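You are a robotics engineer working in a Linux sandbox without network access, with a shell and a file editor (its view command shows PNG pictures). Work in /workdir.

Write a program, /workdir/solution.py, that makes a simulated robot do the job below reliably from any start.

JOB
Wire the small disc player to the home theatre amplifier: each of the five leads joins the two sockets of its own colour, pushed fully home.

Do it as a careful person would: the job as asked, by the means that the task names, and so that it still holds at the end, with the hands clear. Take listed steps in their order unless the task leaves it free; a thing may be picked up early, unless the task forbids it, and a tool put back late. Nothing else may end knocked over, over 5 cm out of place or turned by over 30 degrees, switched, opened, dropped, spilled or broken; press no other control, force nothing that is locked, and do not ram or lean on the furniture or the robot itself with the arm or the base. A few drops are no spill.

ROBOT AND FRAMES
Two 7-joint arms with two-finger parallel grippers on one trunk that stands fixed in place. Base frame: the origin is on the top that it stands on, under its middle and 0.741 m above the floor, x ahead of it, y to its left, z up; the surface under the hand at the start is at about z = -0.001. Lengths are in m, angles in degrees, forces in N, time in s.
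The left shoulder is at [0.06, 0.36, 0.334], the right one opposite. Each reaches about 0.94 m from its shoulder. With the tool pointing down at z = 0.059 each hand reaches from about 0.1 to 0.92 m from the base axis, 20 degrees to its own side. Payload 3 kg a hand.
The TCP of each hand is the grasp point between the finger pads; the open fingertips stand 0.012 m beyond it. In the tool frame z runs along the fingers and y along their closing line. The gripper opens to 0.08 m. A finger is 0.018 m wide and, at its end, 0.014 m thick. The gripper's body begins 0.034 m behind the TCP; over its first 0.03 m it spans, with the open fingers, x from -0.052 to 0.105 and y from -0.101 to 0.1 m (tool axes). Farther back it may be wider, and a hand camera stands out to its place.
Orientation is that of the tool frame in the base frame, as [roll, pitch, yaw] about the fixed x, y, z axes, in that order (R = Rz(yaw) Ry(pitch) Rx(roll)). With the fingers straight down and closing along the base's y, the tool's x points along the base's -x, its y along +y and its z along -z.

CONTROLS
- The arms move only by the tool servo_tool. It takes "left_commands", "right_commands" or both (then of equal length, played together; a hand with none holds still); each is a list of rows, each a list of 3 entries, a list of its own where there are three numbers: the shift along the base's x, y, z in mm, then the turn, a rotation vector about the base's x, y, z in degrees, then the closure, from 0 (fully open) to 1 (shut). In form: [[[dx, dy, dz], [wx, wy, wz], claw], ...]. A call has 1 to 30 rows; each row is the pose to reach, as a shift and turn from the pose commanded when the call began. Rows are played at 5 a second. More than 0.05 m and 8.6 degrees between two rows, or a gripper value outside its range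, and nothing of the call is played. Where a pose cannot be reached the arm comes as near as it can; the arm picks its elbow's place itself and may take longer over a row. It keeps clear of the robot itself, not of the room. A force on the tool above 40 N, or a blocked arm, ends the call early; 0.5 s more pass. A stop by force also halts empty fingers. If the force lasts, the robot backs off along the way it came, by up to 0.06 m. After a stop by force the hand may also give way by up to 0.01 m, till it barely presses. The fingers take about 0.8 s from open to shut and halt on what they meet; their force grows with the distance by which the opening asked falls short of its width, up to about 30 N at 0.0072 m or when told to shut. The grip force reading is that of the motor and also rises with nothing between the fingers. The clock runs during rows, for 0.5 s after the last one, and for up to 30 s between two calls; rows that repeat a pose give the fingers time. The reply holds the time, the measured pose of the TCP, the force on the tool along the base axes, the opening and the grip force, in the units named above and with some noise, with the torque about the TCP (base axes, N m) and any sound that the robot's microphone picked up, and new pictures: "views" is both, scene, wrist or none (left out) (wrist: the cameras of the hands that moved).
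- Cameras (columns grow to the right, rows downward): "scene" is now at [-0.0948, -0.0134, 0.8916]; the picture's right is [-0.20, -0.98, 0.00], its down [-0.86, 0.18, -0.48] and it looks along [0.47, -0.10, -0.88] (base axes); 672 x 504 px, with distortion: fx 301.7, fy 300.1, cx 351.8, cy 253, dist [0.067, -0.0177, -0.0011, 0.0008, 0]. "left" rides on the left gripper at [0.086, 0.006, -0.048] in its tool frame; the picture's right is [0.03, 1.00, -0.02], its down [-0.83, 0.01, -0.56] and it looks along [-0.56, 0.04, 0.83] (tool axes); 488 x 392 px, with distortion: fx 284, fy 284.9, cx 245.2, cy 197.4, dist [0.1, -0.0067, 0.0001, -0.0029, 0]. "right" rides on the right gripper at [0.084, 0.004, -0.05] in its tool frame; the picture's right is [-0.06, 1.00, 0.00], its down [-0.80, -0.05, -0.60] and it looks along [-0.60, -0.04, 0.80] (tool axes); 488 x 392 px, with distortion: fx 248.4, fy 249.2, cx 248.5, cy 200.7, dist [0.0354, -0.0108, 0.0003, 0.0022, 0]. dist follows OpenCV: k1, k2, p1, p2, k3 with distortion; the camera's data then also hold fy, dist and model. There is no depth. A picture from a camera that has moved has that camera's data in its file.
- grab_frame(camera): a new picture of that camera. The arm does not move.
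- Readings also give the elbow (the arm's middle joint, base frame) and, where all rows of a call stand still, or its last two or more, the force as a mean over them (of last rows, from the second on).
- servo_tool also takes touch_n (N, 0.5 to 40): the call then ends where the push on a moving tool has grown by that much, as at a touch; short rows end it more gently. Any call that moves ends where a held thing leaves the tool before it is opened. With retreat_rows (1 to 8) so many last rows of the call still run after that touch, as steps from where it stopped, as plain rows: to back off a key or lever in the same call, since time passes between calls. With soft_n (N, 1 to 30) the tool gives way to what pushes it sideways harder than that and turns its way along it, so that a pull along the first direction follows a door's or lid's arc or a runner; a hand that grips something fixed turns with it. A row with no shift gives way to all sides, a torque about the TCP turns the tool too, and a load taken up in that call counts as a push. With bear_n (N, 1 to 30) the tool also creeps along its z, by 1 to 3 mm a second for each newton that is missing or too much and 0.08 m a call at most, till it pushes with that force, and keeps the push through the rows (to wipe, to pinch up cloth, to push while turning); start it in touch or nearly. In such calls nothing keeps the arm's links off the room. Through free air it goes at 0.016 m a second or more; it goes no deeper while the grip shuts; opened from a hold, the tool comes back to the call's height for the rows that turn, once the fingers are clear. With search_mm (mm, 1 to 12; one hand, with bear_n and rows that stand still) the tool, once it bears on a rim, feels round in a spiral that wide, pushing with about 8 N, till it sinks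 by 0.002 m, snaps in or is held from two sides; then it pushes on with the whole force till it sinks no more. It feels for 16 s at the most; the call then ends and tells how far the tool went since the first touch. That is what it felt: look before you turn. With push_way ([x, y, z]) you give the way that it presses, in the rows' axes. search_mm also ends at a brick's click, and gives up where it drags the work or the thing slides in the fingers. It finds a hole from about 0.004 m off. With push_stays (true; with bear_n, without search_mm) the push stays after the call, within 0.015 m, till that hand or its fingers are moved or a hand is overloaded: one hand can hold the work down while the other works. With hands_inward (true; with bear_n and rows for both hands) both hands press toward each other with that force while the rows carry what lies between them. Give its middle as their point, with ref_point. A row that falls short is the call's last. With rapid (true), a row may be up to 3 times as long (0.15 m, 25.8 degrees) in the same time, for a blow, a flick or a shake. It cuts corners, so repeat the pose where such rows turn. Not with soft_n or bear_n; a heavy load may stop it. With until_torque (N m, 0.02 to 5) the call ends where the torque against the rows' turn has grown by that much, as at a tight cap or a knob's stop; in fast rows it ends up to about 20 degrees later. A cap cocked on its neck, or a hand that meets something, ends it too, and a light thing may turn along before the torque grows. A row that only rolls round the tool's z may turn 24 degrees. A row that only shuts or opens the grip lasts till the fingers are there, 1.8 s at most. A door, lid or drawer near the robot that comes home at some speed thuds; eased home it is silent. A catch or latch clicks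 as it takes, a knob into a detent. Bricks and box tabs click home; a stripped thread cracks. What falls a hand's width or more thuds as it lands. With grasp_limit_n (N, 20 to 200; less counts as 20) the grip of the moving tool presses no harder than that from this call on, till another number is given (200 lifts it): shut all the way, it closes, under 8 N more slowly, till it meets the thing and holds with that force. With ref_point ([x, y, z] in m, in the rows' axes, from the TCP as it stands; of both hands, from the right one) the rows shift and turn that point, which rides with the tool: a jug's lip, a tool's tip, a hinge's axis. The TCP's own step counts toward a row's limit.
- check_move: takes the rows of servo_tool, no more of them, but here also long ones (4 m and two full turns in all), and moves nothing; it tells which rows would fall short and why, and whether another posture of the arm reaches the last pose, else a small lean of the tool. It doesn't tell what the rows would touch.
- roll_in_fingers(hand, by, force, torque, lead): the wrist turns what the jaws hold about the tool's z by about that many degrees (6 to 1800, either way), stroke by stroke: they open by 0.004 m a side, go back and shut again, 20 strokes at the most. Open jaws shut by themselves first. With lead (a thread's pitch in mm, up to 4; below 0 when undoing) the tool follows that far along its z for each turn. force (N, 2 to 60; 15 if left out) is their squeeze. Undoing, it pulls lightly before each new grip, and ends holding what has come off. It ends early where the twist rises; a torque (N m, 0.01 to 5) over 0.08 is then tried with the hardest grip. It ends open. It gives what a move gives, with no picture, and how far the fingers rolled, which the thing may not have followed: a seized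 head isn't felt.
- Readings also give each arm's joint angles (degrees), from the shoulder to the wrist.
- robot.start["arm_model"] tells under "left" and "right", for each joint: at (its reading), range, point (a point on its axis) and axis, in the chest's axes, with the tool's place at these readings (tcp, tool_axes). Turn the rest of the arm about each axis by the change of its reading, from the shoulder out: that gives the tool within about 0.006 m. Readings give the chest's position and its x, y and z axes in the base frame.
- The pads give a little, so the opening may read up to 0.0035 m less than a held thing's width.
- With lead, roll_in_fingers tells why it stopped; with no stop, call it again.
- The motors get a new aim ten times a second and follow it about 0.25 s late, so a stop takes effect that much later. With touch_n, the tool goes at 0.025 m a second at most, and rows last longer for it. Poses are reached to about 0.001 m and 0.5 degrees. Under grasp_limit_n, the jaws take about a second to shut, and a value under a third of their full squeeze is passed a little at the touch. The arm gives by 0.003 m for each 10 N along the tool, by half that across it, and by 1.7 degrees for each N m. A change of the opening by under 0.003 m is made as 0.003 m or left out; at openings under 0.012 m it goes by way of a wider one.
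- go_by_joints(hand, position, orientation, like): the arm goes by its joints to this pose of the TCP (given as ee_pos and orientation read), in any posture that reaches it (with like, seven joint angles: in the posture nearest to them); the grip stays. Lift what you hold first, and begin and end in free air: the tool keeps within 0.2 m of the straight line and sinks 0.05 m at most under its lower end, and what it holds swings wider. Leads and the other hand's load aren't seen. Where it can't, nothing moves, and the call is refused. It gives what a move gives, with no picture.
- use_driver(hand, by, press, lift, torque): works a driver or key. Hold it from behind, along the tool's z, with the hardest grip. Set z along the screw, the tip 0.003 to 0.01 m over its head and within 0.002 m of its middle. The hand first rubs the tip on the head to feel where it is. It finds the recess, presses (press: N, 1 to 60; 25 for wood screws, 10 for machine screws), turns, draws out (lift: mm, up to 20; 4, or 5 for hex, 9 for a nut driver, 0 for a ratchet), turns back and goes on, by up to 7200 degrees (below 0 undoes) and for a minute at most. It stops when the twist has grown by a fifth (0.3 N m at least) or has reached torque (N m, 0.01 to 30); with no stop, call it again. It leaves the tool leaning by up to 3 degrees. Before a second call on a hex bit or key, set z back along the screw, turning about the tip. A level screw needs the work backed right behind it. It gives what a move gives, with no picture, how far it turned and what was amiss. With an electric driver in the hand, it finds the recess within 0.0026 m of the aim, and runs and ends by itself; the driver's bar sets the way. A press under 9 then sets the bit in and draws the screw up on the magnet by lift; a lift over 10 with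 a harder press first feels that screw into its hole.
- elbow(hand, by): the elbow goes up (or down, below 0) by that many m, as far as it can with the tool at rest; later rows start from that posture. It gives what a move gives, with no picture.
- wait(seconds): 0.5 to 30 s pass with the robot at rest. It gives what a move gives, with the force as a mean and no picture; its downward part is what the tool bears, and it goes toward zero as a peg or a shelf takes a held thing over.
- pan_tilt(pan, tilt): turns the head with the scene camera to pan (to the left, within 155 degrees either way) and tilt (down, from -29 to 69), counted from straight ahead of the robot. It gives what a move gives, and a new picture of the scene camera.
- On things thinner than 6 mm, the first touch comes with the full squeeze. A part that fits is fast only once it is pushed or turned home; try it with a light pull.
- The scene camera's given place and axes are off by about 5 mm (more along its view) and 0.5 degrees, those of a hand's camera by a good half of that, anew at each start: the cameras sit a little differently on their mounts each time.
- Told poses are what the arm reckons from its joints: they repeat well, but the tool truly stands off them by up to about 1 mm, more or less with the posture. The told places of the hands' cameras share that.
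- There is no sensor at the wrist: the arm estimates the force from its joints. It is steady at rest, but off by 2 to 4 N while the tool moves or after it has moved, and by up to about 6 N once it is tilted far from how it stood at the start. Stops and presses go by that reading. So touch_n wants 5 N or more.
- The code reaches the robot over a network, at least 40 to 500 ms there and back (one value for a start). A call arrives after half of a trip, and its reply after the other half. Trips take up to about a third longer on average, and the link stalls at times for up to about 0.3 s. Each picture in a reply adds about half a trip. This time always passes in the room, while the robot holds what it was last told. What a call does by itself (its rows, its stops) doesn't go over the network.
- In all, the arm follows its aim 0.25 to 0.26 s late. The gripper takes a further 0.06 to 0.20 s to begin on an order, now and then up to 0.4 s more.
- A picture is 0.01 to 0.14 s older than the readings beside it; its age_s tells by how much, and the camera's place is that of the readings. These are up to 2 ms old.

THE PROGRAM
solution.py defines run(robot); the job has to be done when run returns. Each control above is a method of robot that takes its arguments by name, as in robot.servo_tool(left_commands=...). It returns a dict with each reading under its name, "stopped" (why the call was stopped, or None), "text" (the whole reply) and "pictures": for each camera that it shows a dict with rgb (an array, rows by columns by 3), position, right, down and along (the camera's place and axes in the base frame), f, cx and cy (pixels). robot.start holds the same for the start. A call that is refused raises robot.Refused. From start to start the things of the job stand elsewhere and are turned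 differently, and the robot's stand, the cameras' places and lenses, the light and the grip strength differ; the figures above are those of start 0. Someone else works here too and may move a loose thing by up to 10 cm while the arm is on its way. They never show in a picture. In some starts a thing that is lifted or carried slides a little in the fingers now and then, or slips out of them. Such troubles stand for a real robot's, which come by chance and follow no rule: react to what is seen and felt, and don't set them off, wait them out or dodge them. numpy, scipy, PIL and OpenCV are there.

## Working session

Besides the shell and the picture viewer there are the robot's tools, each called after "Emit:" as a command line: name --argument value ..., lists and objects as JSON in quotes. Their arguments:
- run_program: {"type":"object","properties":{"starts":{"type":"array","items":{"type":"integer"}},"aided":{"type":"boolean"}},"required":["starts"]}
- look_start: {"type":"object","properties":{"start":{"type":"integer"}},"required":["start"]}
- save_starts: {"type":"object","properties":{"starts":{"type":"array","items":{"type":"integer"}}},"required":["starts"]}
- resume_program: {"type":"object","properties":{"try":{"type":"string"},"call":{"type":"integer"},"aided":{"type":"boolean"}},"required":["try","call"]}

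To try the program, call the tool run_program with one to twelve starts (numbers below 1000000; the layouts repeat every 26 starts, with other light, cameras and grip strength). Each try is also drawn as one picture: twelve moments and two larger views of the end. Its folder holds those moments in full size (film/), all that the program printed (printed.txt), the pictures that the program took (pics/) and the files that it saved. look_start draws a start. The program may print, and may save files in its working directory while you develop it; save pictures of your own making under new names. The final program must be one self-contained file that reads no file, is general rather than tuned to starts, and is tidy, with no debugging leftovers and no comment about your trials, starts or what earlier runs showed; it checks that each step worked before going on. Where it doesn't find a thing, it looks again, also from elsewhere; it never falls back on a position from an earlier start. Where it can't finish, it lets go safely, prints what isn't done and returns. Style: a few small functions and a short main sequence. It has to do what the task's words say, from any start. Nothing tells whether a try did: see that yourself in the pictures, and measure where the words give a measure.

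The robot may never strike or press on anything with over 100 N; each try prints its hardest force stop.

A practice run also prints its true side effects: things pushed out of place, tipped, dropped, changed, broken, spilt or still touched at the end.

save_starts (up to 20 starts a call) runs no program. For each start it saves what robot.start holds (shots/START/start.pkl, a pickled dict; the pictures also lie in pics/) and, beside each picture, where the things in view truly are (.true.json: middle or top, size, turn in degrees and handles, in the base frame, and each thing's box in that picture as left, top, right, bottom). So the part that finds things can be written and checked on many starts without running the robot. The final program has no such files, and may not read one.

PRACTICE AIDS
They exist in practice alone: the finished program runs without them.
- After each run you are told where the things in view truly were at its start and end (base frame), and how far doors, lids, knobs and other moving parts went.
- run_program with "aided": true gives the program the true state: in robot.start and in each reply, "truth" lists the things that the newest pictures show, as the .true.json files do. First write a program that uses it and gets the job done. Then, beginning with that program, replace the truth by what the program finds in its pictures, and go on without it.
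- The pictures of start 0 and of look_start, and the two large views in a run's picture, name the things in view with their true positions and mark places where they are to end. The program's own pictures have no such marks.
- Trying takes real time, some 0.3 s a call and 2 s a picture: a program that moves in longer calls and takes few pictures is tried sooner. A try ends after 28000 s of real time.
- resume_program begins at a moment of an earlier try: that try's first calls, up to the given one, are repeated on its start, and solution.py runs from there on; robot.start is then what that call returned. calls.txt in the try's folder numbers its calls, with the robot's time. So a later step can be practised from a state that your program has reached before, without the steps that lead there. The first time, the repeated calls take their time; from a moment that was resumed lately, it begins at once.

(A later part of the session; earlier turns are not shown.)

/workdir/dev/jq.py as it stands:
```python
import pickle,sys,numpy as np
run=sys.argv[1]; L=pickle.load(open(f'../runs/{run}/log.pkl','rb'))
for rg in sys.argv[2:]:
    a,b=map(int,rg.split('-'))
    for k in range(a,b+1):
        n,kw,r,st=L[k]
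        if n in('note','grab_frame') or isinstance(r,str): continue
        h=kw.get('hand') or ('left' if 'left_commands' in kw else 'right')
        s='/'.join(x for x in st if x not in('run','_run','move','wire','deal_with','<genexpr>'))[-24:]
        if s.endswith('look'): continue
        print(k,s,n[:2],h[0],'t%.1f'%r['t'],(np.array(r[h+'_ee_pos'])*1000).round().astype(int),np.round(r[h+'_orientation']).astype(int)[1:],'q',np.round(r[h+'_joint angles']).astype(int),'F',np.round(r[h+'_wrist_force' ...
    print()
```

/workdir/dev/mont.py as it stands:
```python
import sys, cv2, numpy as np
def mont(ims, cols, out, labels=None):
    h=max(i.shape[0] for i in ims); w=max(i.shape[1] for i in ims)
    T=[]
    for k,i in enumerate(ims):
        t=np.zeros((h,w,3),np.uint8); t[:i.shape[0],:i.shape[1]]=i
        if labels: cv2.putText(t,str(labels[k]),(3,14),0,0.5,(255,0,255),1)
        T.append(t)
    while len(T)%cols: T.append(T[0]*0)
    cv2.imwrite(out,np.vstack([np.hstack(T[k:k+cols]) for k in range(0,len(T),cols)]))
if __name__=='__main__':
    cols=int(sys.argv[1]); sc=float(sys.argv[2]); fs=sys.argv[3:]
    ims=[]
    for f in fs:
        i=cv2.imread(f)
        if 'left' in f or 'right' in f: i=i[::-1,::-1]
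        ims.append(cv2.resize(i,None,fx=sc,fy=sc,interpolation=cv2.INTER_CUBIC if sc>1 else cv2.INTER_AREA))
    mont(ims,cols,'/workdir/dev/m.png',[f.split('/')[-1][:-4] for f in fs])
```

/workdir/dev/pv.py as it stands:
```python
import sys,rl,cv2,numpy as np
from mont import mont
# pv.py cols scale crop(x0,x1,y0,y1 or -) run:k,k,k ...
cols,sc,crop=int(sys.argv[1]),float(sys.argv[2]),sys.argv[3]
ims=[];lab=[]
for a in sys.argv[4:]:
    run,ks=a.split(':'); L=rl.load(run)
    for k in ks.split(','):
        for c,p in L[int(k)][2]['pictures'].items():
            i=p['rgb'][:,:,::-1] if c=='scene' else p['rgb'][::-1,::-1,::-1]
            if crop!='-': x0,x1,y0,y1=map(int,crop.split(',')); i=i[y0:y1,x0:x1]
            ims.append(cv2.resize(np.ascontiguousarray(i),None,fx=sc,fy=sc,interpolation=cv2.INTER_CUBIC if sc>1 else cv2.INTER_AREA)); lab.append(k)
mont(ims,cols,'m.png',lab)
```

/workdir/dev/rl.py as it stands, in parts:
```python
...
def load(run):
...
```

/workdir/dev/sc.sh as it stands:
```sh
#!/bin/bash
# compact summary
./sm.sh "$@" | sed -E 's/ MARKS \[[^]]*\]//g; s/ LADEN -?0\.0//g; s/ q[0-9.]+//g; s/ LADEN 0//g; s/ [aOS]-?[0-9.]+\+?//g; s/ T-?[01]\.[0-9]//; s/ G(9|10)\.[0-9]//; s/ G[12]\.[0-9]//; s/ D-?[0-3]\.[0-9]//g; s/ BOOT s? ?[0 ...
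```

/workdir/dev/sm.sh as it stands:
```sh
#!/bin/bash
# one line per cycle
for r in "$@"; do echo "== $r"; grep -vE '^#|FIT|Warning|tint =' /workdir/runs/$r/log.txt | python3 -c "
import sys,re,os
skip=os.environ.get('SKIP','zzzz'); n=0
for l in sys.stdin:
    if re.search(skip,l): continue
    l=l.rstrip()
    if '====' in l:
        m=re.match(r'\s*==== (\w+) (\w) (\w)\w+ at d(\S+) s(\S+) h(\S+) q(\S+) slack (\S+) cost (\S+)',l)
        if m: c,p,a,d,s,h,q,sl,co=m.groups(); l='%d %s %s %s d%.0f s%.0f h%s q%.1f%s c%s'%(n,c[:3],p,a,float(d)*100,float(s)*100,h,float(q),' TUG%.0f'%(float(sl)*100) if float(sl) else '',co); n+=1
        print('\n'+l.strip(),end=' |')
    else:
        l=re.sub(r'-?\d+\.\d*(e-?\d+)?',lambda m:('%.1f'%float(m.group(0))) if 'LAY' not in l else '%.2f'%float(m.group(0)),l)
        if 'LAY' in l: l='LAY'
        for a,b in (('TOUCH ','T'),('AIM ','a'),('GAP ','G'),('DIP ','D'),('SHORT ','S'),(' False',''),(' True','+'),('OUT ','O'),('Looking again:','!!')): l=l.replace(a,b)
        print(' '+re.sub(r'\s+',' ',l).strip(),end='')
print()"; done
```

```bash
cd /workdir/dev && ./sc.sh 046_start131 046_start134 046_start139 046_start143 046_start130 2>&1 | cut -c1-2500; grep -n -i "above 40\|force on the tool\|overload" ../runs/046_start131/log.txt ../runs/046_start143/log.txt | cut -c1-400
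```

```text
== 046_start131;;0 yel P l d4 s3 h-3 c0.5 ;1 yel A l d5 s-3 h-2 TUG4 c3.1 LAY;2 yel A l d13 s-20 h-60 c0.6 ;3 whi A l d13 s-2 h-11 c0.5 ;4 whi P r d11 s13 h43 c0.7 ;5 red P r d16 s-6 h31 TUG6 c3.2 REFUSED go_by_joints it found no way there; nothing moved LAY;6 red P r d22 s5 h60 c0.7 ;7 red A l d8 s-12 h-16 c5.5 ;8 gre A r d8 s22 h4 TUG4 c2.8HALF LAY;9 gre P r d9 s21 h33 TUG4 c3.2 LAY;10 gre P r d18 s19 h20 c0.7 ;11 gre A l d22 s-5 h-67 c0.6 LAY !! notsent. !! the left arm was stopped on its way.;12 gre A l d20 s-17 h-84 c0.6 ;13 blu P l d10 s-26 h28 c0.8HALF LAY;14 blu A l d5 s-24 h-4 c0.6 B;15 blu P r d22 s-2 h70 c0.7 ;==== inspect All ten plugs are home.;
== 046_start134;;0 yel P r d15 s-0 h16 c1.0 ;1 yel A l d9 s-9 h-27 TUG4 c2.8 LAY;2 yel A r d16 s-22 h-83 c0.7 ;3 whi P r d10 s14 h-49 c0.7 B;4 whi A r d13 s6 h-41 c0.7 ;5 red P r d8 s-3 h8 c0.6HALF LAY TAUT;6 red P r d7 s-3 h10 TUG5 c3.5HALF LAY;7 red A l d7 s-12 h-3 TUG13 c4.6 LAY;8 red A r d18 s-24 h-50 c0.8 ;9 red P r d14 s5 h57 TUG17 c4.6 LAY;10 red P r d10 s4 h11 TUG12 c3.8 !! cable notseen.;11 red P r d10 s4 h12 c5.7 !! plug notseen.;12 red P l d15 s-4 h-108 TUG26 c8.2 LAY TAUT LADEN -1.0;13 red P r d11 s5 h15 c5.8 T3.0 LAY TAUT !! plug was taken too high up.;14 red P r d11 s5 h15 TUG11 c7.0 !! cable notseen.;15 blu P r d8 s-19 h7 c0.5HALF LAY;16 blu A r d9 s-25 h8 c0.4 ;17 blu P r d14 s-14 h38 c0.7 ;18 gre A r d13 s24 h30 c0.5HALF LAY;19 gre P r d16 s29 h35 TUG4 c5.0 K-25 LAY;20 gre P r d14 s19 h-19 c0.6 ;21 gre A r d21 s4 h-72 c1.0 ;22 red P l d14 s-2 h-42 TUG28 c10.0 K25 !! another.;23 red P r d16 s3 h-159 c5.9 !! plug notseen.;24 red P r d17 s3 h-157 c11.0 !! plug notseen.;25 red P l d14 s-1 h-27 TUG24 c11.7 K-25 LAY TAUT;26 red P r d9 s5 h15 TUG12 c14.4 T10.0 !! beside.;27 red P r d9 s5 h18 TUG17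 c15.9 T6.1 !! another.;28 red P l d8 s5 h9 TUG25 c16.8 T3.4 !! another.;29 red P l d9 s5 h15 TUG26 c12.4 LAY TAUT REFUSED go_by_joints it found no way there; nothing moved;30 red P r d13 s5 h21 c10.8 T4.2 LAY TAUT !! plug was taken too high up.;31 red P l d13 s5 h25 TUG10 c11.8 K-25 LAY TAUT;32 red P l d17 s8 h6 c1.0 ;==== inspect All ten plugs are home.;
== 046_start139;;0 yel P r d10 s2 h37 c0.7 ;1 yel A r d5 s-4 h31 TUG7 c2.9 LAY LADEN -1.0;2 yel A r d7 s2 h70 TUG6 c3.8 K-25 LAY;3 yel A l d11 s-13 h-65 c0.6 ;4 whi P r d8 s12 h10 TUG4 c2.7 LAY;5 whi P r d21 s25 h78 c0.8 ;6 whi A l d6 s11 h2 TUG4 c2.8 LAY;7 whi A l d19 s4 h-73 c0.8 ;8 red P l d7 s-8 h-7 TUG4 c2.6HALF LAY;9 red A l d8 s-18 h-23 TUG4 c3.1 LAY;10 red P l d19 s-8 h-21 c0.6 ;11 red A l d13 s21 h104 TUG25 c5.7 LAY;12 red A l d10 s22 h99 TUG20 c5.6 LAY;13 red A r d10 s13 h67 TUG9 c4.5 LAY LADEN -1.0 LADEN -1.0 REFUSED go_by_joints it found no way there; nothing moved;14 red A r d13 s2 h-146 TUG4 c11.2 T9.0 !! beside.;15 red A l d13 s2 h-145 TUG6 c11.9 T6.9 !! beside.;16 red A l d1 s10 h42 TUG26 c14.2 T3.3 G3.2 LAY;17 blu P l d15 s-13 h-98 c5.8 T10.9 !! beside.;18 blu P l d16 s-13 h-100 TUG4 c8.6 T3.3 LAY;19 blu P l d18 s-11 h-96 c0.8 ;20 blu A l d26 s-8 h-104 c0.6 ;21 gre A l d8 s23 h-27 c0.7HALF LAY;22 gre P r d6 s28 h28 TUG5 c3.3 LAY;23 gre P r d15 s26 h19 c0.7 B;24 gre A l d20 s-0 h-73 c0.7 ;25 red A l d15 s-4 h-139 c5.6 ;==== inspect All ten plugs are home.;
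== 046_start143;;0 yel A r d4 s3 h41 TUG10 c3.2 LAY;1 yel P r d9 s4 h24 c0.5 ;2 yel A l d14 s-12 h-97 c0.7 ;3 whi P r d7 s17 h5 c0.6 ;4 whi A l d5 s9 h-27 TUG4 c2.8 LAY;5 whi A l d20 s3 h-90 c0.7 ;6 red P r d4 s-7 h14 TUG8 c3.2HALF LAY;7 red A l d5 s-15 h-44 TUG11 c3.8 LAY;8 red A l d17 s-24 h-50 c0.7 ;9 red P r d24 s8 h74 c0.6 ;10 blu A l d10 s-16 h-51 TUG10 c2.9 LAY;11 blu A l d23 s-22 h-72 c0.7 ;12 blu P r d8 s-12 h-72 TUG23 c5.5 LAY;13 blu P r d8 s-8 h-51 TUG21 c5.8 LAY;14 blu P r d3 s-9 h-3 TUG20 c6.1 LAY;15 blu P r d8 s-7 h-27 TUG15 c6.6 K25 LAY;16 blu P r d9 s-5 h-52 TUG11 c5.4 LAY;17 blu P r d19 s5 h71 c0.6 ;18 gre A r d11 s20 h53 c0.6HALF LAY;19 gre P r d13 s28 h35 c0.6 ;20 gre A l d21 s2 h-47 c0.7 ;==== inspect All ten plugs are home.;
== 046_start130;;0 yel A l d9 s-0 h-6 c0.6 ;1 yel P l d6 s5 h-14 c0.5 ;2 whi P r d14 s14 h14 TUG15 c3.8 LAY;3 whi P r d16 s20 h10 TUG15 c4.1 LAY;4 whi A l d7 s7 h29 TUG13 c4.5 LAY;5 whi A l d23 s-10 h-89 TUG13 c5.1 LAY;6 whi A l d24 s-12 h-94 c0.6 ;7 whi P r d16 s11 h51 TUG10 c3.3 LAY;8 whi P r d15 s17 h51 c0.6 ;9 red P l d2 s-8 h-8 TUG9 c3.0HALF LAY;10 red P r d17 s16 h73 c0.6 ;11 red A l d11 s-10 h-52 TUG6 c2.5 LAY;12 red A l d22 s-11 h-85 c0.6 ;13 gre A r d8 s19 h46 TUG19 c4.5HALF LAY;14 gre A r d19 s10 h64 TUG8 c3.6 LAY;15 gre P l d15 s-14 h-20 c0.5 ;16 gre A l d13 s-6 h-35 c0.6 ;17 blu P l d11 s-24 h10 c0.8HALF LAY;18 blu A l d5 s-26 h4 c0.8 ;19 blu P l d19 s-11 h53 TUG4 c3.4 LAY;20 blu P r d27 s4 h90 c0.7 BOOT p 5.6;==== inspect All ten plugs are home.
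../runs/046_start131/log.txt:39:#31 pick_up/press servo l t47.6 p[0.4328, 0.0281, 0.0058] o[-180.0, 14.0, 167.5] F[0.1, 0.7, -0.4] g0.0179  stopped in row 17 (left hand): the force on the tool changed by as much as was asked; the commanded pose now lies on the row's line, as far along as t
../runs/046_start131/log.txt:56:#44 insert/press servo l t66.2 p[0.4692, 0.0541, 0.0406] o[179.9, 13.8, 171.5] F[0.3, -0.1, 0.6] g0.0101  stopped in row 18 (left hand): the force on the tool changed by as much as was asked; the commanded pose now lies on the row's line, as far along as t
../runs/046_start131/log.txt:93:#72 pick_up/press servo l t104.0 p[0.3864, -0.0213, 0.0041] o[-180.0, -0.3, 171.4] F[0.1, 0.7, 0.6] g0.0117  stopped in row 18 (left hand): the force on the tool changed by as much as was asked; the commanded pose now lies on the row's line, as far along as t
../runs/046_start131/log.txt:136:#106 pick_up/press servo l t166.6 p[0.3124, -0.177, 0.0058] o[179.9, 13.8, 108.7] F[-0.4, -0.6, 0.6] g0.0179  stopped in row 19 (left hand): the force on the tool changed by as much as was asked; the commanded pose now lies on the row's line, as far along as t
../runs/046_start131/log.txt:153:#119 insert/press servo l t186.5 p[0.4337, -0.1365, 0.0399] o[-179.9, 15.6, 168.1] F[-0.7, -0.4, -1.0] g0.0101  stopped in row 14 (left hand): the force on the tool changed by as much as was asked; the commanded pose now lies on the row's line, as far along as t
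../runs/046_start131/log.txt:192:#149 pick_up/press servo l t227.6 p[0.3483, 0.0014, 0.0058] o[179.9, 14.2, 158.1] F[0.4, -1.2, 0.4] g0.0179  stopped in row 19 (left hand): the force on the tool changed by as much as was asked; the commanded pose now lies on the row's line, as far along as t
../runs/046_start131/log.txt:209:#162 insert/press servo l t248.6 p[0.4444, -0.0995, 0.0408] o[179.9, 14.4, 168.1] F[2.4, -1.7, -0.4] g0.0101  stopped in row 18 (left hand): the force on the tool changed by as much as was asked; the commanded pose now lies on the row's line, as far along as t
../runs/046_start131/log.txt:247:#191 pick_up/press servo r t287.8 p[0.3962, 0.1322, 0.0061] o[179.9, 14.3, -145.5] F[-3.9, -3.1, 5.1] g0.0179  stopped in row 19 (right hand): the force on the tool changed by as much as was asked; the commanded pose now lies on the row's line, as far along as 
../runs/046_start131/log.txt:264:#204 insert/press servo r t308.0 p[0.4918, 0.2035, 0.041] o[180.0, 14.1, 172.8] F[-1.7, 1.0, 0.7] g0.0101  stopped in row 18 (right hand): the force on the tool changed by as much as was asked; the commanded pose now lies on the row's line, as far along as 
../runs/046_start131/log.txt:306:#237 pick_up/press servo r t351.4 p[0.263, -0.0591, 0.0044] o[-179.8, 0.1, -144.2] F[-0.3, 0.4, 3.2] g0.0121  stopped in row 18 (right hand): the force on the tool changed by as much as was asked; the commanded pose now lies on the row's line, as far along as 
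../runs/046_start131/log.txt:317:#245 lay_down/press servo r t374.3 p[0.2416, 0.0352, 0.0043] o[180.0, 0.3, -110.3] F[-0.4, -0.5, 3.4] g0.002  stopped in row 12 (right hand): the force on the tool changed by as much as was asked; the commanded pose now lies on the row's line, as far along as 
../runs/046_start131/log.txt:348:#270 pick_up/press servo r t410.8 p[0.2743, 0.0803, 0.0062] o[-179.9, 14.0, -131.8] F[-0.9, 0.2, 2.5] g0.0183  stopped in row 18 (right hand): the force on the tool changed by as much as was asked; the commanded pose now lies on the row's line, as far along as 
../runs/046_start131/log.txt:365:#283 insert/press servo r t435.1 p[0.4912, 0.1669, 0.0403] o[-179.9, 15.6, 171.4] F[-1.2, -1.5, 1.4] g0.0101  stopped in row 18 (right hand): the force on the tool changed by as much as was asked; the commanded pose now lies on the row's line, as far along as 
../runs/046_start131/log.txt:404:#313 pick_up/press servo l t475.5 p[0.3786, -0.1113, 0.0054] o[179.8, 13.9, 152.8] F[-0.7, 0.9, -0.5] g0.0183  stopped in row 20 (left hand): the force on the tool changed by as much as was asked; the commanded pose now lies on the row's line, as far along as t
../runs/046_start131/log.txt:421:#326 insert/press servo l t494.9 p[0.4524, -0.0621, 0.0402] o[179.8, 14.0, 167.9] F[0.7, -0.8, 0.7] g0.0101  stopped in row 17 (left hand): the force on the tool changed by as much as was asked; the commanded pose now lies on the row's line, as far along as t
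../runs/046_start131/log.txt:458:#354 pick_up/press servo r t531.6 p[0.4019, 0.2231, 0.0043] o[-180.0, 0.2, 174.0] F[-1.0, -1.8, 1.8] g0.0117  stopped in row 18 (right hand): the force on the tool changed by as much as was asked; the commanded pose now lies on the row's line, as far along as 
../runs/046_start131/log.txt:469:#362 lay_down/press servo r t559.6 p[0.2226, 0.0086, 0.0045] o[-179.8, -0.1, 149.6] F[-0.6, 0.2, 3.4] g0.0016  stopped in row 12 (right hand): the force on the tool changed by as much as was asked; the commanded pose now lies on the row's line, as far along as 
../runs/046_start131/log.txt:500:#387 pick_up/press servo r t596.0 p[0.3909, 0.1996, 0.0044] o[-180.0, 0.1, -159.7] F[-0.5, -0.6, 2.5] g0.0117  stopped in row 16 (right hand): the force on the tool changed by as much as was asked; the commanded pose now lies on the row's line, as far along as 
../runs/046_start131/log.txt:511:#395 lay_down/press servo r t615.3 p[0.3029, 0.2064, 0.0043] o[-179.8, 0.0, -170.1] F[-0.6, -1.1, 2.2] g0.0016  stopped in row 12 (right hand): the force on the tool changed by as much as was asked; the commanded pose now lies on the row's line, as far along as 
../runs/046_start131/log.txt:542:#420 pick_up/press servo r t651.4 p[0.3417, 0.2129, 0.006] o[-179.9, 14.0, -168.7] F[0.2, -0.6, 2.1] g0.0179  stopped in row 17 (right hand): the force on the tool changed by as much as was asked; the commanded pose now lies on the row's line, as far along as 
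../runs/046_start131/log.txt:559:#433 insert/press servo r t672.7 p[0.4853, 0.1287, 0.041] o[-179.7, 13.6, 171.8] F[-1.5, 0.0, 0.5] g0.0101  stopped in row 18 (right hand): the force on the tool changed by as much as was asked; the commanded pose now lies on the row's line, as far along as 
../runs/046_start131/log.txt:598:#463 pick_up/press servo l t712.7 p[0.263, -0.0102, 0.0058] o[-179.9, 14.2, 102.6] F[-0.1, 0.2, 1.5] g0.0179  stopped in row 17 (left hand): the force on the tool changed by as much as was asked; the commanded pose now lies on the row's line, as far along as t
../runs/046_start131/log.txt:614:#476 lay_down/flatten/press servo l t747.8 p[0.2561, -0.1171, 0.0113] o[179.9, 7.6, 89.7] F[-0.3, -0.1, 0.0] g0.0  stopped in row 24 (left hand): the force on the tool changed by as much as was asked; the commanded pose now lies on the row's line, as far along as t
../runs/046_start131/log.txt:620:#481 survey/raise_hands/swing go_by l t755.3 p[0.4011, -0.178, 0.0951] o[173.8, 40.4, 93.8] F[-1.0, -1.3, -0.7] g0.0772  stopped (left hand): the force on the tool passed its limit at 64 N (the readings are from after the stop); the commanded pose is now the measured one
../runs/046_start131/log.txt:640:#497 pick_up/press servo l t781.8 p[0.2577, -0.1363, 0.0057] o[179.8, 13.9, 84.5] F[1.0, 0.2, -0.6] g0.0187  stopped in row 17 (left hand): the force on the tool changed by as much as was asked; the commanded pose now lies on the row's line, as far along as t
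../runs/046_start131/log.txt:658:#511 insert/press servo l t804.6 p[0.4295, -0.1794, 0.0407] o[179.9, 14.0, 169.0] F[0.1, -0.7, -1.3] g0.0101  stopped in row 16 (left hand): the force on the tool changed by as much as was asked; the commanded pose now lies on the row's line, as far along as t
../runs/046_start131/log.txt:696:#540 pick_up/press servo l t842.8 p[0.3337, -0.2465, 0.0056] o[180.0, 14.0, -161.3] F[-0.6, 0.2, 0.9] g0.0179  stopped in row 19 (left hand): the force on the tool changed by as much as was asked; the commanded pose now lies on the row's line, as far along as t
../runs/046_start131/log.txt:710:#551 lay_down/flatten/press servo l t880.3 p[0.2217, -0.0203, 0.0075] o[-180.0, 0.1, -149.3] F[-0.1, 0.9, 1.0] g0.0  stopped in row 5 (left hand): the force on the tool changed by as much as was asked; the commanded pose now lies on the row's line, as far along as th
../runs/046_start131/log.txt:732:#570 pick_up/press servo l t911.0 p[0.3858, -0.24, 0.0056] o[179.8, 13.6, 163.6] F[0.0, 0.6, 0.5] g0.0183  stopped in row 19 (left hand): the force on the tool changed by as much as was asked; the commanded pose now lies on the row's line, as far along as t
../runs/046_start131/log.txt:749:#583 insert/press servo l t928.9 p[0.4214, -0.2167, 0.0401] o[-180.0, 13.9, 169.0] F[-0.7, -1.3, -1.9] g0.0101  stopped in row 16 (left hand): the force on the tool changed by as much as was asked; the commanded pose now lies on the row's line, as far along as t
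../runs/046_start131/log.txt:812:#634 pick_up/press servo r t995.4 p[0.2582, -0.0018, 0.0059] o[179.9, 14.1, -122.8] F[0.2, 1.3, 1.1] g0.0183  stopped in row 17 (right hand): the force on the tool changed by as much as was asked; the commanded pose now lies on the row's line, as far along as 
../runs/046_start131/log.txt:831:#649 insert/press servo r t1022.4 p[0.4785, 0.0909, 0.0408] o[179.8, 13.9, 171.7] F[-1.7, 0.3, 1.5] g0.0101  stopped in row 18 (right hand): the force on the tool changed by as much as was asked; the commanded pose now lies on the row's line, as far along as 
../runs/046_start143/log.txt:39:#31 pick_up/press servo r t49.5 p[0.3552, -0.0479, 0.0064] o[180.0, 0.0, -136.6] F[-0.2, -0.2, 0.2] g0.012  stopped in row 17 (right hand): the force on the tool changed by as much as was asked; the commanded pose now lies on the row's line, as far along as 
../runs/046_start143/log.txt:81:#64 pick_up/press servo r t112.5 p[0.375, 0.0224, 0.0082] o[179.9, 14.1, -143.2] F[0.7, -1.0, 0.3] g0.0182  stopped in row 19 (right hand): the force on the tool changed by as much as was asked; the commanded pose now lies on the row's line, as far along as 
../runs/046_start143/log.txt:98:#77 insert/press servo r t132.3 p[0.4393, 0.0736, 0.0432] o[-179.7, 14.0, -167.8] F[0.6, -1.4, 0.4] g0.0102  stopped in row 20 (right hand): the force on the tool changed by as much as was asked; the commanded pose now lies on the row's line, as far along as 
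../runs/046_start143/log.txt:135:#105 pick_up/press servo l t174.1 p[0.3628, -0.1363, 0.0078] o[-180.0, 14.0, 95.3] F[0.0, -0.8, -2.2] g0.0186  stopped in row 17 (left hand): the force on the tool changed by as much as was asked; the commanded pose now lies on the row's line, as far along as t
../runs/046_start143/log.txt:154:#120 insert/press servo l t196.1 p[0.4771, -0.1446, 0.0429] o[-179.9, 14.4, -168.9] F[-1.2, -3.8, -4.0] g0.0102  stopped in row 11 (left hand): the force on the tool changed by as much as was asked; the commanded pose now lies on the row's line, as far along as t
../runs/046_start143/log.txt:206:#163 pick_up/press servo r t255.2 p[0.3673, 0.1559, 0.0083] o[-180.0, 14.0, -163.4] F[1.1, -1.1, 1.8] g0.0182  stopped in row 17 (right hand): the force on the tool changed by as much as was asked; the commanded pose now lies on the row's line, as far along as 
../runs/046_start143/log.txt:223:#176 insert/press servo r t276.2 p[0.4095, 0.2238, 0.043] o[179.9, 14.4, -167.2] F[3.0, 0.9, 0.7] g0.0102  stopped in row 21 (right hand): the force on the tool changed by as much as was asked; the commanded pose now lies on the row's line, as far along as 
../runs/046_start143/log.txt:260:#204 pick_up/press servo l t316.7 p[0.3676, 0.0932, 0.006] o[-179.8, 0.0, 170.7] F[0.3, -0.6, -3.2] g0.0118  stopped in row 19 (left hand): the force on the tool changed by as much as was asked; the commanded pose now lies on the row's line, as far along as t
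../runs/046_start143/log.txt:302:#237 pick_up/press servo l t379.0 p[0.2767, 0.0082, 0.0078] o[179.8, 13.8, 104.2] F[-0.2, -1.3, -1.1] g0.0178  stopped in row 18 (left hand): the force on the tool changed by as much as was asked; the commanded pose now lies on the row's line, as far along as t
../runs/046_start143/log.txt:321:#252 insert/press servo l t406.7 p[0.4736, -0.1053, 0.0427] o[-179.8, 14.1, -168.9] F[-2.3, -1.7, -2.9] g0.0102  stopped in row 15 (left hand): the force on the tool changed by as much as was asked; the commanded pose now lies on the row's line, as far along as t
../runs/046_start143/log.txt:362:#284 pick_up/press servo r t452.1 p[0.3772, -0.1037, 0.0061] o[-179.8, -0.1, -160.6] F[1.5, -0.2, 0.9] g0.0115  stopped in row 17 (right hand): the force on the tool changed by as much as was asked; the commanded pose now lies on the row's line, as far along as 
../runs/046_start143/log.txt:373:#292 lay_down/press servo r t478.9 p[0.2605, -0.0053, 0.0063] o[179.8, -0.1, -88.6] F[0.5, -0.2, 1.9] g0.0024  stopped in row 12 (right hand): the force on the tool changed by as much as was asked; the commanded pose now lies on the row's line, as far along as 
../runs/046_start143/log.txt:404:#317 pick_up/press servo l t517.9 p[0.3585, -0.1031, 0.0061] o[180.0, -0.1, 173.6] F[0.4, -0.9, -1.0] g0.012  stopped in row 17 (left hand): the force on the tool changed by as much as was asked; the commanded pose now lies on the row's line, as far along as t
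../runs/046_start143/log.txt:415:#325 lay_down/press servo l t543.1 p[0.3077, -0.1636, 0.0095] o[-179.8, -0.2, 111.6] F[0.0, -1.0, 0.3] g0.0024  stopped in row 12 (left hand): the force on the tool changed by as much as was asked; the commanded pose now lies on the row's line, as far along as t
../runs/046_start143/log.txt:446:#350 pick_up/press servo l t582.1 p[0.3552, -0.252, 0.0078] o[-179.8, 14.0, 139.4] F[0.0, 0.1, -0.3] g0.0174  stopped in row 19 (left hand): the force on the tool changed by as much as was asked; the commanded pose now lies on the row's line, as far along as t
../runs/046_start143/log.txt:463:#363 insert/press servo l t607.2 p[0.4671, -0.0676, 0.0432] o[179.9, 13.6, -168.8] F[0.0, -1.3, -2.4] g0.0102  stopped in row 17 (left hand): the force on the tool changed by as much as was asked; the commanded pose now lies on the row's line, as far along as t
../runs/046_start143/log.txt:502:#393 pick_up/press servo r t651.2 p[0.2301, 0.0339, 0.008] o[-179.9, 14.3, -93.5] F[1.5, -0.9, 1.4] g0.0178  stopped in row 17 (right hand): the force on the tool changed by as much as was asked; the commanded pose now lies on the row's line, as far along as 
../runs/046_start143/log.txt:520:#407 insert/press servo r t678.4 p[0.4166, 0.1875, 0.0434] o[179.6, 14.1, -168.0] F[1.3, 0.3, 0.4] g0.0101  stopped in row 18 (right hand): the force on the tool changed by as much as was asked; the commanded pose now lies on the row's line, as far along as 
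../runs/046_start143/log.txt:560:#438 pick_up/press servo l t723.1 p[0.3422, -0.0935, 0.0059] o[180.0, -0.1, 127.9] F[-1.5, -1.9, -2.0] g0.0123  stopped in row 19 (left hand): the force on the tool changed by as much as was asked; the commanded pose now lies on the row's line, as far along as t
../runs/046_start143/log.txt:602:#471 pick_up/press servo l t789.4 p[0.2922, -0.2458, 0.0079] o[-180.0, 13.8, 120.1] F[-1.4, -1.7, -1.7] g0.0179  stopped in row 19 (left hand): the force on the tool changed by as much as was asked; the commanded pose now lies on the row's line, as far along as t
../runs/046_start143/log.txt:620:#485 insert/press servo l t814.6 p[0.4976, -0.219, 0.0423] o[179.8, 14.6, -169.1] F[-0.6, -1.8, -2.4] g0.0101  stopped in row 19 (left hand): the force on the tool changed by as much as was asked; the commanded pose now lies on the row's line, as far along as t
../runs/046_start143/log.txt:658:#514 pick_up/press servo r t856.3 p[0.3234, -0.09, 0.0064] o[-180.0, 0.2, -75.9] F[1.9, -0.2, 1.7] g0.012  stopped in row 18 (right hand): the force on the tool changed by as much as was asked; the commanded pose now lies on the row's line, as far along as 
../runs/046_start143/log.txt:669:#522 lay_down/press servo r t876.8 p[0.3409, -0.1693, 0.0064] o[179.9, -0.4, -89.2] F[1.6, 0.5, 0.6] g0.0022  stopped in row 12 (right hand): the force on the tool changed by as much as was asked; the commanded pose now lies on the row's line, as far along as 
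../runs/046_start143/log.txt:700:#547 pick_up/press servo r t916.0 p[0.3169, -0.1131, 0.0064] o[179.9, 0.1, -108.9] F[0.9, -1.1, 1.6] g0.0122  stopped in row 17 (right hand): the force on the tool changed by as much as was asked; the commanded pose now lies on the row's line, as far along as 
../runs/046_start143/log.txt:742:#580 pick_up/press servo r t976.5 p[0.3109, -0.1275, 0.0064] o[179.6, -0.1, -97.1] F[0.7, -0.5, 1.1] g0.0115  stopped in row 17 (right hand): the force on the tool changed by as much as was asked; the commanded pose now lies on the row's line, as far along as 
../runs/046_start143/log.txt:784:#613 pick_up/press servo r t1037.3 p[0.3303, -0.0781, 0.0063] o[180.0, 0.1, -104.8] F[1.5, -0.7, 1.2] g0.0221  stopped in row 16 (right hand): the force on the tool passed its limit at 40 N (the readings are from after the stop); the commanded pose is now the m
../runs/046_start143/log.txt:838:#658 pick_up/press servo r t1109.3 p[0.2999, -0.0539, 0.0062] o[179.9, 0.1, -155.3] F[1.7, -0.4, 1.3] g0.0123  stopped in row 17 (right hand): the force on the tool changed by as much as was asked; the commanded pose now lies on the row's line, as far along as 
../runs/046_start143/log.txt:880:#691 pick_up/press servo r t1168.7 p[0.2819, 0.0182, 0.0079] o[-180.0, 14.2, -100.4] F[1.3, 0.2, 1.7] g0.0184  stopped in row 18 (right hand): the force on the tool changed by as much as was asked; the commanded pose now lies on the row's line, as far along as 
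../runs/046_start143/log.txt:898:#705 insert/press servo r t1193.4 p[0.4386, 0.1155, 0.043] o[179.8, 14.6, -169.5] F[0.4, -1.1, -0.2] g0.0102  stopped in row 17 (right hand): the force on the tool changed by as much as was asked; the commanded pose now lies on the row's line, as far along as 
../runs/046_start143/log.txt:938:#736 pick_up/press servo r t1237.3 p[0.3308, 0.1831, 0.008] o[179.9, 13.9, -114.6] F[0.4, -1.3, 1.5] g0.0176  stopped in row 18 (right hand): the force on the tool changed by as much as was asked; the commanded pose now lies on the row's line, as far along as 
../runs/046_start143/log.txt:952:#747 lay_down/flatten/press servo r t1273.4 p[0.2324, 0.0163, 0.0099] o[180.0, 0.1, 150.7] F[1.0, -1.6, 2.2] g0.0  stopped in row 5 (right hand): the force on the tool changed by as much as was asked; the commanded pose now lies on the row's line, as far along as t
../runs/046_start143/log.txt:974:#766 pick_up/press servo r t1306.2 p[0.2972, 0.2551, 0.0083] o[179.9, 14.0, -133.4] F[1.1, 0.0, 1.2] g0.0184  stopped in row 18 (right hand): the force on the tool changed by as much as was asked; the commanded pose now lies on the row's line, as far along as 
../runs/046_start143/log.txt:991:#779 insert/press servo r t1329.7 p[0.4324, 0.1537, 0.0434] o[-180.0, 14.0, -169.6] F[0.8, -2.3, -0.4] g0.0102  stopped in row 18 (right hand): the force on the tool changed by as much as was asked; the commanded pose now lies on the row's line, as far along as 
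../runs/046_start143/log.txt:1030:#809 pick_up/press servo l t1372.3 p[0.2635, -0.0013, 0.0076] o[-179.9, 14.0, 146.1] F[-1.3, -2.2, -2.0] g0.0176  stopped in row 19 (left hand): the force on the tool changed by as much as was asked; the commanded pose now lies on the row's line, as far along as t
../runs/046_start143/log.txt:1047:#822 insert/press servo l t1399.4 p[0.4854, -0.1821, 0.0432] o[-179.8, 13.7, -168.7] F[-2.1, -3.6, -2.1] g0.0102  stopped in row 13 (left hand): the force on the tool changed by as much as was asked; the commanded pose now lies on the row's line, as far along as t
```

View /workdir/runs/046_start134/film.png

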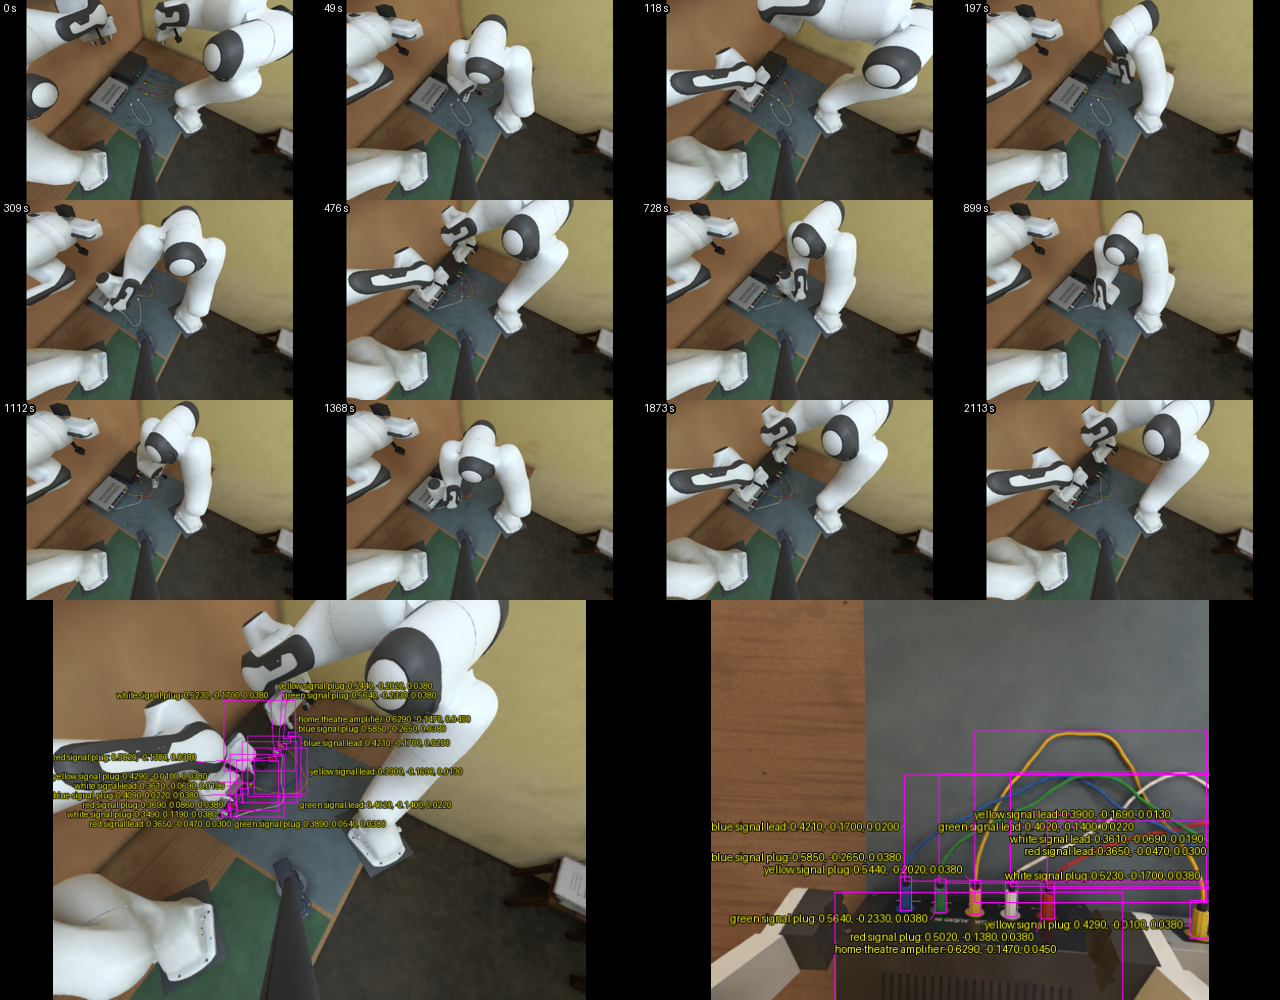

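```bash
cd /workdir/dev && sed -n '594,630p' ../runs/046_start131/log.txt | cut -c1-230; python3 jq.py 046_start131 463-483
```

```text
#460 grab_frame left
   OUT 2.2500000000000004 q74
#461 pick_up/reach servo l t705.7 p[0.263, -0.0098, 0.0819] o[179.5, 13.9, 102.7] F[0.2, -0.1, -0.1] g0.0179  
#462 pick_up/reach servo l t708.7 p[0.2627, -0.0104, 0.0211] o[-179.9, 14.2, 102.6] F[0.6, -0.3, -1.5] g0.0179  
#463 pick_up/press servo l t712.7 p[0.263, -0.0102, 0.0058] o[-179.9, 14.2, 102.6] F[-0.1, 0.2, 1.5] g0.0179  stopped in row 17 (left hand): the force on the tool changed by as much as was asked; the commanded pose now lies on the
   TOUCH -0.2000000000000005
#464 pick_up servo l t713.7 p[0.263, -0.0102, 0.0058] o[-179.9, 14.2, 102.6] F[0.1, 0.3, 1.2] g0.0101  
   GAP 10.1
#465 pick_up/reach servo l t715.0 p[0.2631, -0.0092, 0.0325] o[-179.9, 14.2, 102.6] F[0.0, 0.1, -0.6] g0.0101  
#466 insert/reach servo l t717.0 p[0.2633, -0.0092, 0.1072] o[-179.8, 13.7, 102.7] F[0.3, 1.0, -0.9] g0.0101  
#467 insert/reach elbow l t718.6 p[0.263, -0.0101, 0.1068] o[-179.8, 13.8, 102.7] F[0.6, -0.2, -1.8] g0.0101  
#468 insert/reach servo l t724.0 p[0.3323, -0.1097, 0.1031] o[-179.7, 13.9, 145.3] F[0.8, 0.1, -0.4] g0.0101  
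   LAY [ 0.2563 -0.1358 -0.008 ] -90.25374999999998
#469 lay_down/<genexpr> servo l t726.1 p[0.3326, -0.1084, 0.106] o[-179.9, 14.4, 145.7] F[0.6, 0.5, 0.2] g0.0101  
#470 lay_down/<genexpr> servo l t730.2 p[0.2565, -0.1366, 0.1176] o[179.8, 13.8, 89.7] F[0.3, 0.5, -0.9] g0.0101  
#471 lay_down/<genexpr> servo l t734.7 p[0.256, -0.1363, 0.018] o[179.8, 13.9, 89.7] F[-0.5, 0.7, -0.9] g0.0101  
#472 lay_down/press servo l t737.7 p[0.2558, -0.1364, 0.0061] o[179.8, 13.8, 89.7] F[0.2, -0.4, -0.9] g0.0101  
#473 lay_down servo l t739.3 p[0.256, -0.1363, 0.0069] o[179.8, 13.8, 89.7] F[-0.1, -0.2, -1.7] g0.0452  
#474 lay_down/flatten servo l t740.4 p[0.256, -0.1356, 0.0517] o[179.8, 13.8, 89.7] F[0.5, 0.0, -1.4] g0.0452  
#475 lay_down/flatten servo l t742.0 p[0.2556, -0.1167, 0.0557] o[179.9, 7.6, 89.7] F[-0.2, -0.8, -1.8] g0.0  
#476 lay_down/flatten/press servo l t747.8 p[0.2561, -0.1171, 0.0113] o[179.9, 7.6, 89.7] F[-0.3, -0.1, 0.0] g0.0  stopped in row 24 (left hand): the force on the tool changed by as much as was asked; the commanded pose now lies o
#477 lay_down/flatten servo l t749.4 p[0.2554, -0.101, 0.0521] o[179.8, 7.6, 89.7] F[0.6, -0.1, -1.2] g0.0  
#478 let_go servo l t750.5 p[0.2556, -0.0918, 0.0915] o[179.6, 8.2, 89.7] F[0.5, 0.5, -0.5] g0.0  
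#479 let_go servo l t752.1 p[0.2557, -0.0919, 0.0915] o[179.6, 8.1, 89.7] F[0.5, 0.4, -0.7] g0.08  
Looking again: the left hand did not get where it was sent.
#480 survey/raise_hands servo l t752.9 p[0.2545, -0.0908, 0.1007] o[179.2, 8.8, 89.6] F[1.2, 0.0, -0.6] g0.08  
#481 survey/raise_hands/swing go_by l t755.3 p[0.4011, -0.178, 0.0951] o[173.8, 40.4, 93.8] F[-1.0, -1.3, -0.7] g0.0772  stopped (left hand): the force on the tool passed its limit at 64 N (the readings are from after the stop); t
Looking again: the left arm was stopped on its way.
#482 survey/raise_hands servo l t756.7 p[0.4008, -0.1774, 0.2509] o[174.1, 40.1, 93.9] F[1.0, -1.1, -1.1] g0.0796  
#483 survey/raise_hands/swing go_by l t759.7 p[0.4025, 0.1686, 0.2521] o[179.9, -25.0, 169.9] F[0.8, -0.6, -0.8] g0.0796  
#484 survey/raise_hands/swing go_by r t762.4 p[0.345, -0.1466, 0.2518] o[179.9, -25.0, 169.5] F[-1.9, -0.2, 0.8] g0.0796  
#485 survey/look servo l t763.2 p[0.4025, 0.1677, 0.2519] o[-180.0, -25.0, 169.8] F[0.9, -0.6, -1.2] g0.0796  
#486 grab_frame left
   FIT [0.5055 0.1256 0.0318] -8.42 0.03836 [1.06 0.75 0.56 0.76 0.97] 0.012 True
#487 survey/look servo r t764.3 p[0.3457, -0.147, 0.2516] o[179.9, -24.8, 169.5] F[-1.8, 0.4, -0.2] g0.0796  
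#488 grab_frame right
   FIT [ 0.461  -0.1477  0.0331] -10.86 0.03843 [0.88 1.14 1.1  0.75 0.87] 0.012 True
463 pick_up/press se l t712.7 [263 -10   6] [ 14 103] q [  64   30    7  136  116   -2 -124] F [0 0 2] g18  row 17  changed by as much as was as
464 pick_up se l t713.7 [263 -10   6] [ 14 103] q [  64   30    7  136  116   -2 -124] F [0 0 1] g10  
465 pick_up/reach se l t715.0 [263  -9  32] [ 14 103] q [  52   26   20  140  103   -6 -112] F [ 0  0 -1] g10  
466 insert/reach se l t717.0 [263  -9 107] [ 14 103] q [  10   30   62  135  121  -27 -139] F [ 0  1 -1] g10  
467 insert/reach el l t718.6 [263 -10 107] [ 14 103] q [  35   21   29  128  162  -20 -181] F [ 1  0 -2] g10  
468 insert/reach se l t724.0 [ 332 -110  103] [ 14 145] q [  62   37    3   99  165  -33 -138] F [1 0 0] g10  
469 lay_down se l t726.1 [ 333 -108  106] [ 14 146] q [  63   36    2  100  164  -33 -137] F [1 0 0] g10  
470 lay_down se l t730.2 [ 256 -137  118] [14 90] q [  48   36   24  102  164  -33 -191] F [ 0  0 -1] g10  
471 lay_down se l t734.7 [ 256 -136   18] [14 90] q [  46   48   30  103  141  -26 -171] F [ 0  1 -1] g10  
472 lay_down/press se l t737.7 [ 256 -136    6] [14 90] q [  47   49   29  102  140  -25 -170] F [ 0  0 -1] g10  
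473 lay_down se l t739.3 [ 256 -136    7] [14 90] q [  47   49   29  102  140  -25 -170] F [ 0  0 -2] g45  
474 lay_down/flatten se l t740.4 [ 256 -136   52] [14 90] q [  44   44   32  104  143  -29 -173] F [ 0  0 -1] g45  
475 lay_down/flatten se l t742.0 [ 256 -117   56] [ 8 90] q [  54   42   18  100  162  -33 -190] F [ 0 -1 -2] g0  
476 lay_down/flatten/press se l t747.8 [ 256 -117   11] [ 8 90] q [  48   49   27  100  145  -31 -175] F [0 0 0] g0  row 24  changed by as much as was as
477 lay_down/flatten se l t749.4 [ 255 -101   52] [ 8 90] q [  44   43   31  106  146  -33 -176] F [ 1  0 -1] g0  
478 let_go se l t750.5 [256 -92  92] [ 8 90] q [  50   35   20  107  164  -33 -191] F [0 0 0] g0  
479 let_go se l t752.1 [256 -92  92] [ 8 90] q [  50   35   21  107  164  -33 -191] F [ 0  0 -1] g80  
480 survey/raise_hands se l t752.9 [254 -91 101] [ 9 90] q [  49   33   21  108  164  -32 -191] F [ 1  0 -1] g80  
481 survey/raise_hands/swing go l t755.3 [ 401 -178   95] [40 94] q [  45   35   18  110  120    4 -147] F [-1 -1 -1] g77  stopped  passed its limit at 64 N (t
482 survey/raise_hands se l t756.7 [ 401 -177  251] [40 94] q [ 40  13  22 125  62   6 -84] F [ 1 -1 -1] g80  
483 survey/raise_hands/swing go l t759.7 [402 169 252] [-25 170] q [ 38  -6 -12 136   6  74  14] F [ 1 -1 -1] g80  
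```

```bash
cd /workdir/dev && cat t10.py | head -50; cat allp.sh; python3 - <<'E'
import pickle,glob,numpy as np
for d in sorted(glob.glob('/workdir/runs/0[34]*')):
    try: L=pickle.load(open(d+'/log.pkl','rb'))
    except Exception as e: continue
    if len(L)<500: continue
    ev=[];last=-9
    for k,(n,kw,r,st) in enumerate(L):
        if isinstance(r,dict):
            for h in('left','right'):
                q=r.get(h+'_joint angles')
                if q is not None and abs(q[4])>150 and q[5]<-25:
                    if k-last>5: ev.append((k,h[0],st[-3:] if isinstance(st,list) else ''))
                    last=k
    if ev: print(d[-12:],ev)
E
```

```text
# t10.py run k,k,..: redo the survey+plan offline for logged surveys, drawing cable points
import sys,rl,cv2,numpy as np,time
import sol; from sol import *
from mont import mont
sol.raise_hands=lambda b,*a:None
ims=[];lab=[]
for arg in sys.argv[1:]:
  run,ks=arg.split(':'); L=rl.load(run); rob=rl.Fake(L); b=Bench(rob)
  notes=[(k,x[3]) for k,x in enumerate(L) if x[0]=='note']
  G=[];prev=-99
  for k,x in enumerate(L):
    if x[0]=='grab_frame' and 'survey' in x[3]:
        if k-prev>5 or len(G[-1])==6: G.append([])
        G[-1].append(k); prev=k
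  for cyc in map(int,ks.split(',')):
    g=G[cyc]; k=g[1]
    N=next((x for j,x in notes if k<j<g[-1]+3),None)
    if N is None:
        N=[x for j,x in notes if j<k][-1]; f=N['panels'][0]['filled']|N['panels'][1]['filled']
        for p in N['panels']: p['filled']=f
    b.panels=[Panel(**p) for p in N['panels']]; b.top=N['top']; b.tried={c:[] for c in COLOURS}
    for a,kk in zip(b.arms,(g[::2],g[1::2])):
        def look(a=a,kk=[kk[0]]+kk+kk[-1:]*3): rob.k=kk.pop(0)-2; return Arm.look(a)
        a.look=look
    V=[a.look() for a in b.arms]
    t=time.time(); survey(b); t1=time.time(); st=next_step(b); t2=time.time()
    if st is None: print(run,cyc,'NO STEP'); continue
    st[2].arm.position=st[2].spot; st[2].arm.heading=st[2].arm.unwound(st[2].spot,st[2].heading); k=cyc
    cell=0.0014; c=b.point(0,0,AXIS_HEIGHT); A=np.arange(0.02,-0.34,-cell); B=np.arange(0.37,-0.37,-cell)
    g=placed(lattice(A,B,[0]),c,b.heading).reshape(len(A),len(B),3)
    i=[np.nan_to_num(v.colour(g)) for v in V]; i[0][:,len(B)//2:]=i[1][:,len(B)//2:]; im=np.ascontiguousarray((i[0]*0.7).astype(np.uint8)[:,:,::-1])
    px=lambda P:np.round(np.stack([(0.37-(P-c)@leftward(b.heading))/cell,(0.02-(P-c)@along(b.heading))/cell],-1)).astype(np.int32)
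    for col,bgr in zip(COLOURS,((0,0,255),(0,255,0),(255,120,0),(0,255,255),(255,255,255))):
      for x,y in px(b.cables[col]):
        if 0<=y<im.shape[0] and 0<=x<im.shape[1]: im[y:y+2,x:x+2]=bgr
    for p in b.plugs:
        cv2.polylines(im,[px(p.cable)],False,(0,0,0),1)
        cv2.putText(im,"PA"[destination(b,p) is b.panels[1]],tuple(map(int,px(p.middle+0.03*along(p.heading)))),0,0.4,(255,255,255)); gr=min(possible_grips(b,p,destination(b,p)),key=lambda g:g.cost,default=None)
        if gr is None: continue
        w=gr.opening/2+0.012
        cv2.polylines(im,[px(placed(np.array([[-.008,-w,0],[.01,-w,0],[.01,w,0],[-.008,w,0]]),gr.spot,gr.heading))],True,(255,255,0) if gr.cost<5.5 else (255,0,255),1+(p is st[0]))
        gr=st[2]
        if (gr.slack or gr.halfway) and p is st[0]:
            s,h=free_place(b,p,st[1],gr); cv2.arrowedLine(im,tuple(map(int,px(s))),tuple(map(int,px(s+min(gr.slack,MOST_SLACK)*along(h)))),(0,128,255),2)
    ims.append(im); lab.append(f'{run[9:]}:{k}'); print(lab[-1],st[0].colour,round(st[2].cost,1),st[2].halfway,st[2].arm.side,st[2].about,'%.0f+%.0fs'%(t1-t,t2-t1),end=' | ')
mont(ims,3,'m.png',lab)
#!/bin/bash
# allp.sh COLS SCALE RUN: all pictures of a resumed run
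ks=$(grep -E '^#[0-9]+ grab_frame' /workdir/runs/$3/log.txt | tail -n +3 | sed -E 's/^#([0-9]+).*/\1/' | paste -sd,)
python3 pv.py $1 $2 - $3:$ks; grep -E 'MARKS|stopped|thud|pop|Look' /workdir/runs/$3/log.txt | cut -c1-130 | paste -sd' '
/034_start67 [(1205, 'r', ['face_panel', 'reach', 'move'])]
035_start107 [(698, 'r', ['face_panel', 'reach', 'move'])]
046_start131 [(468, 'l', ['insert', 'reach', 'move'])]
```

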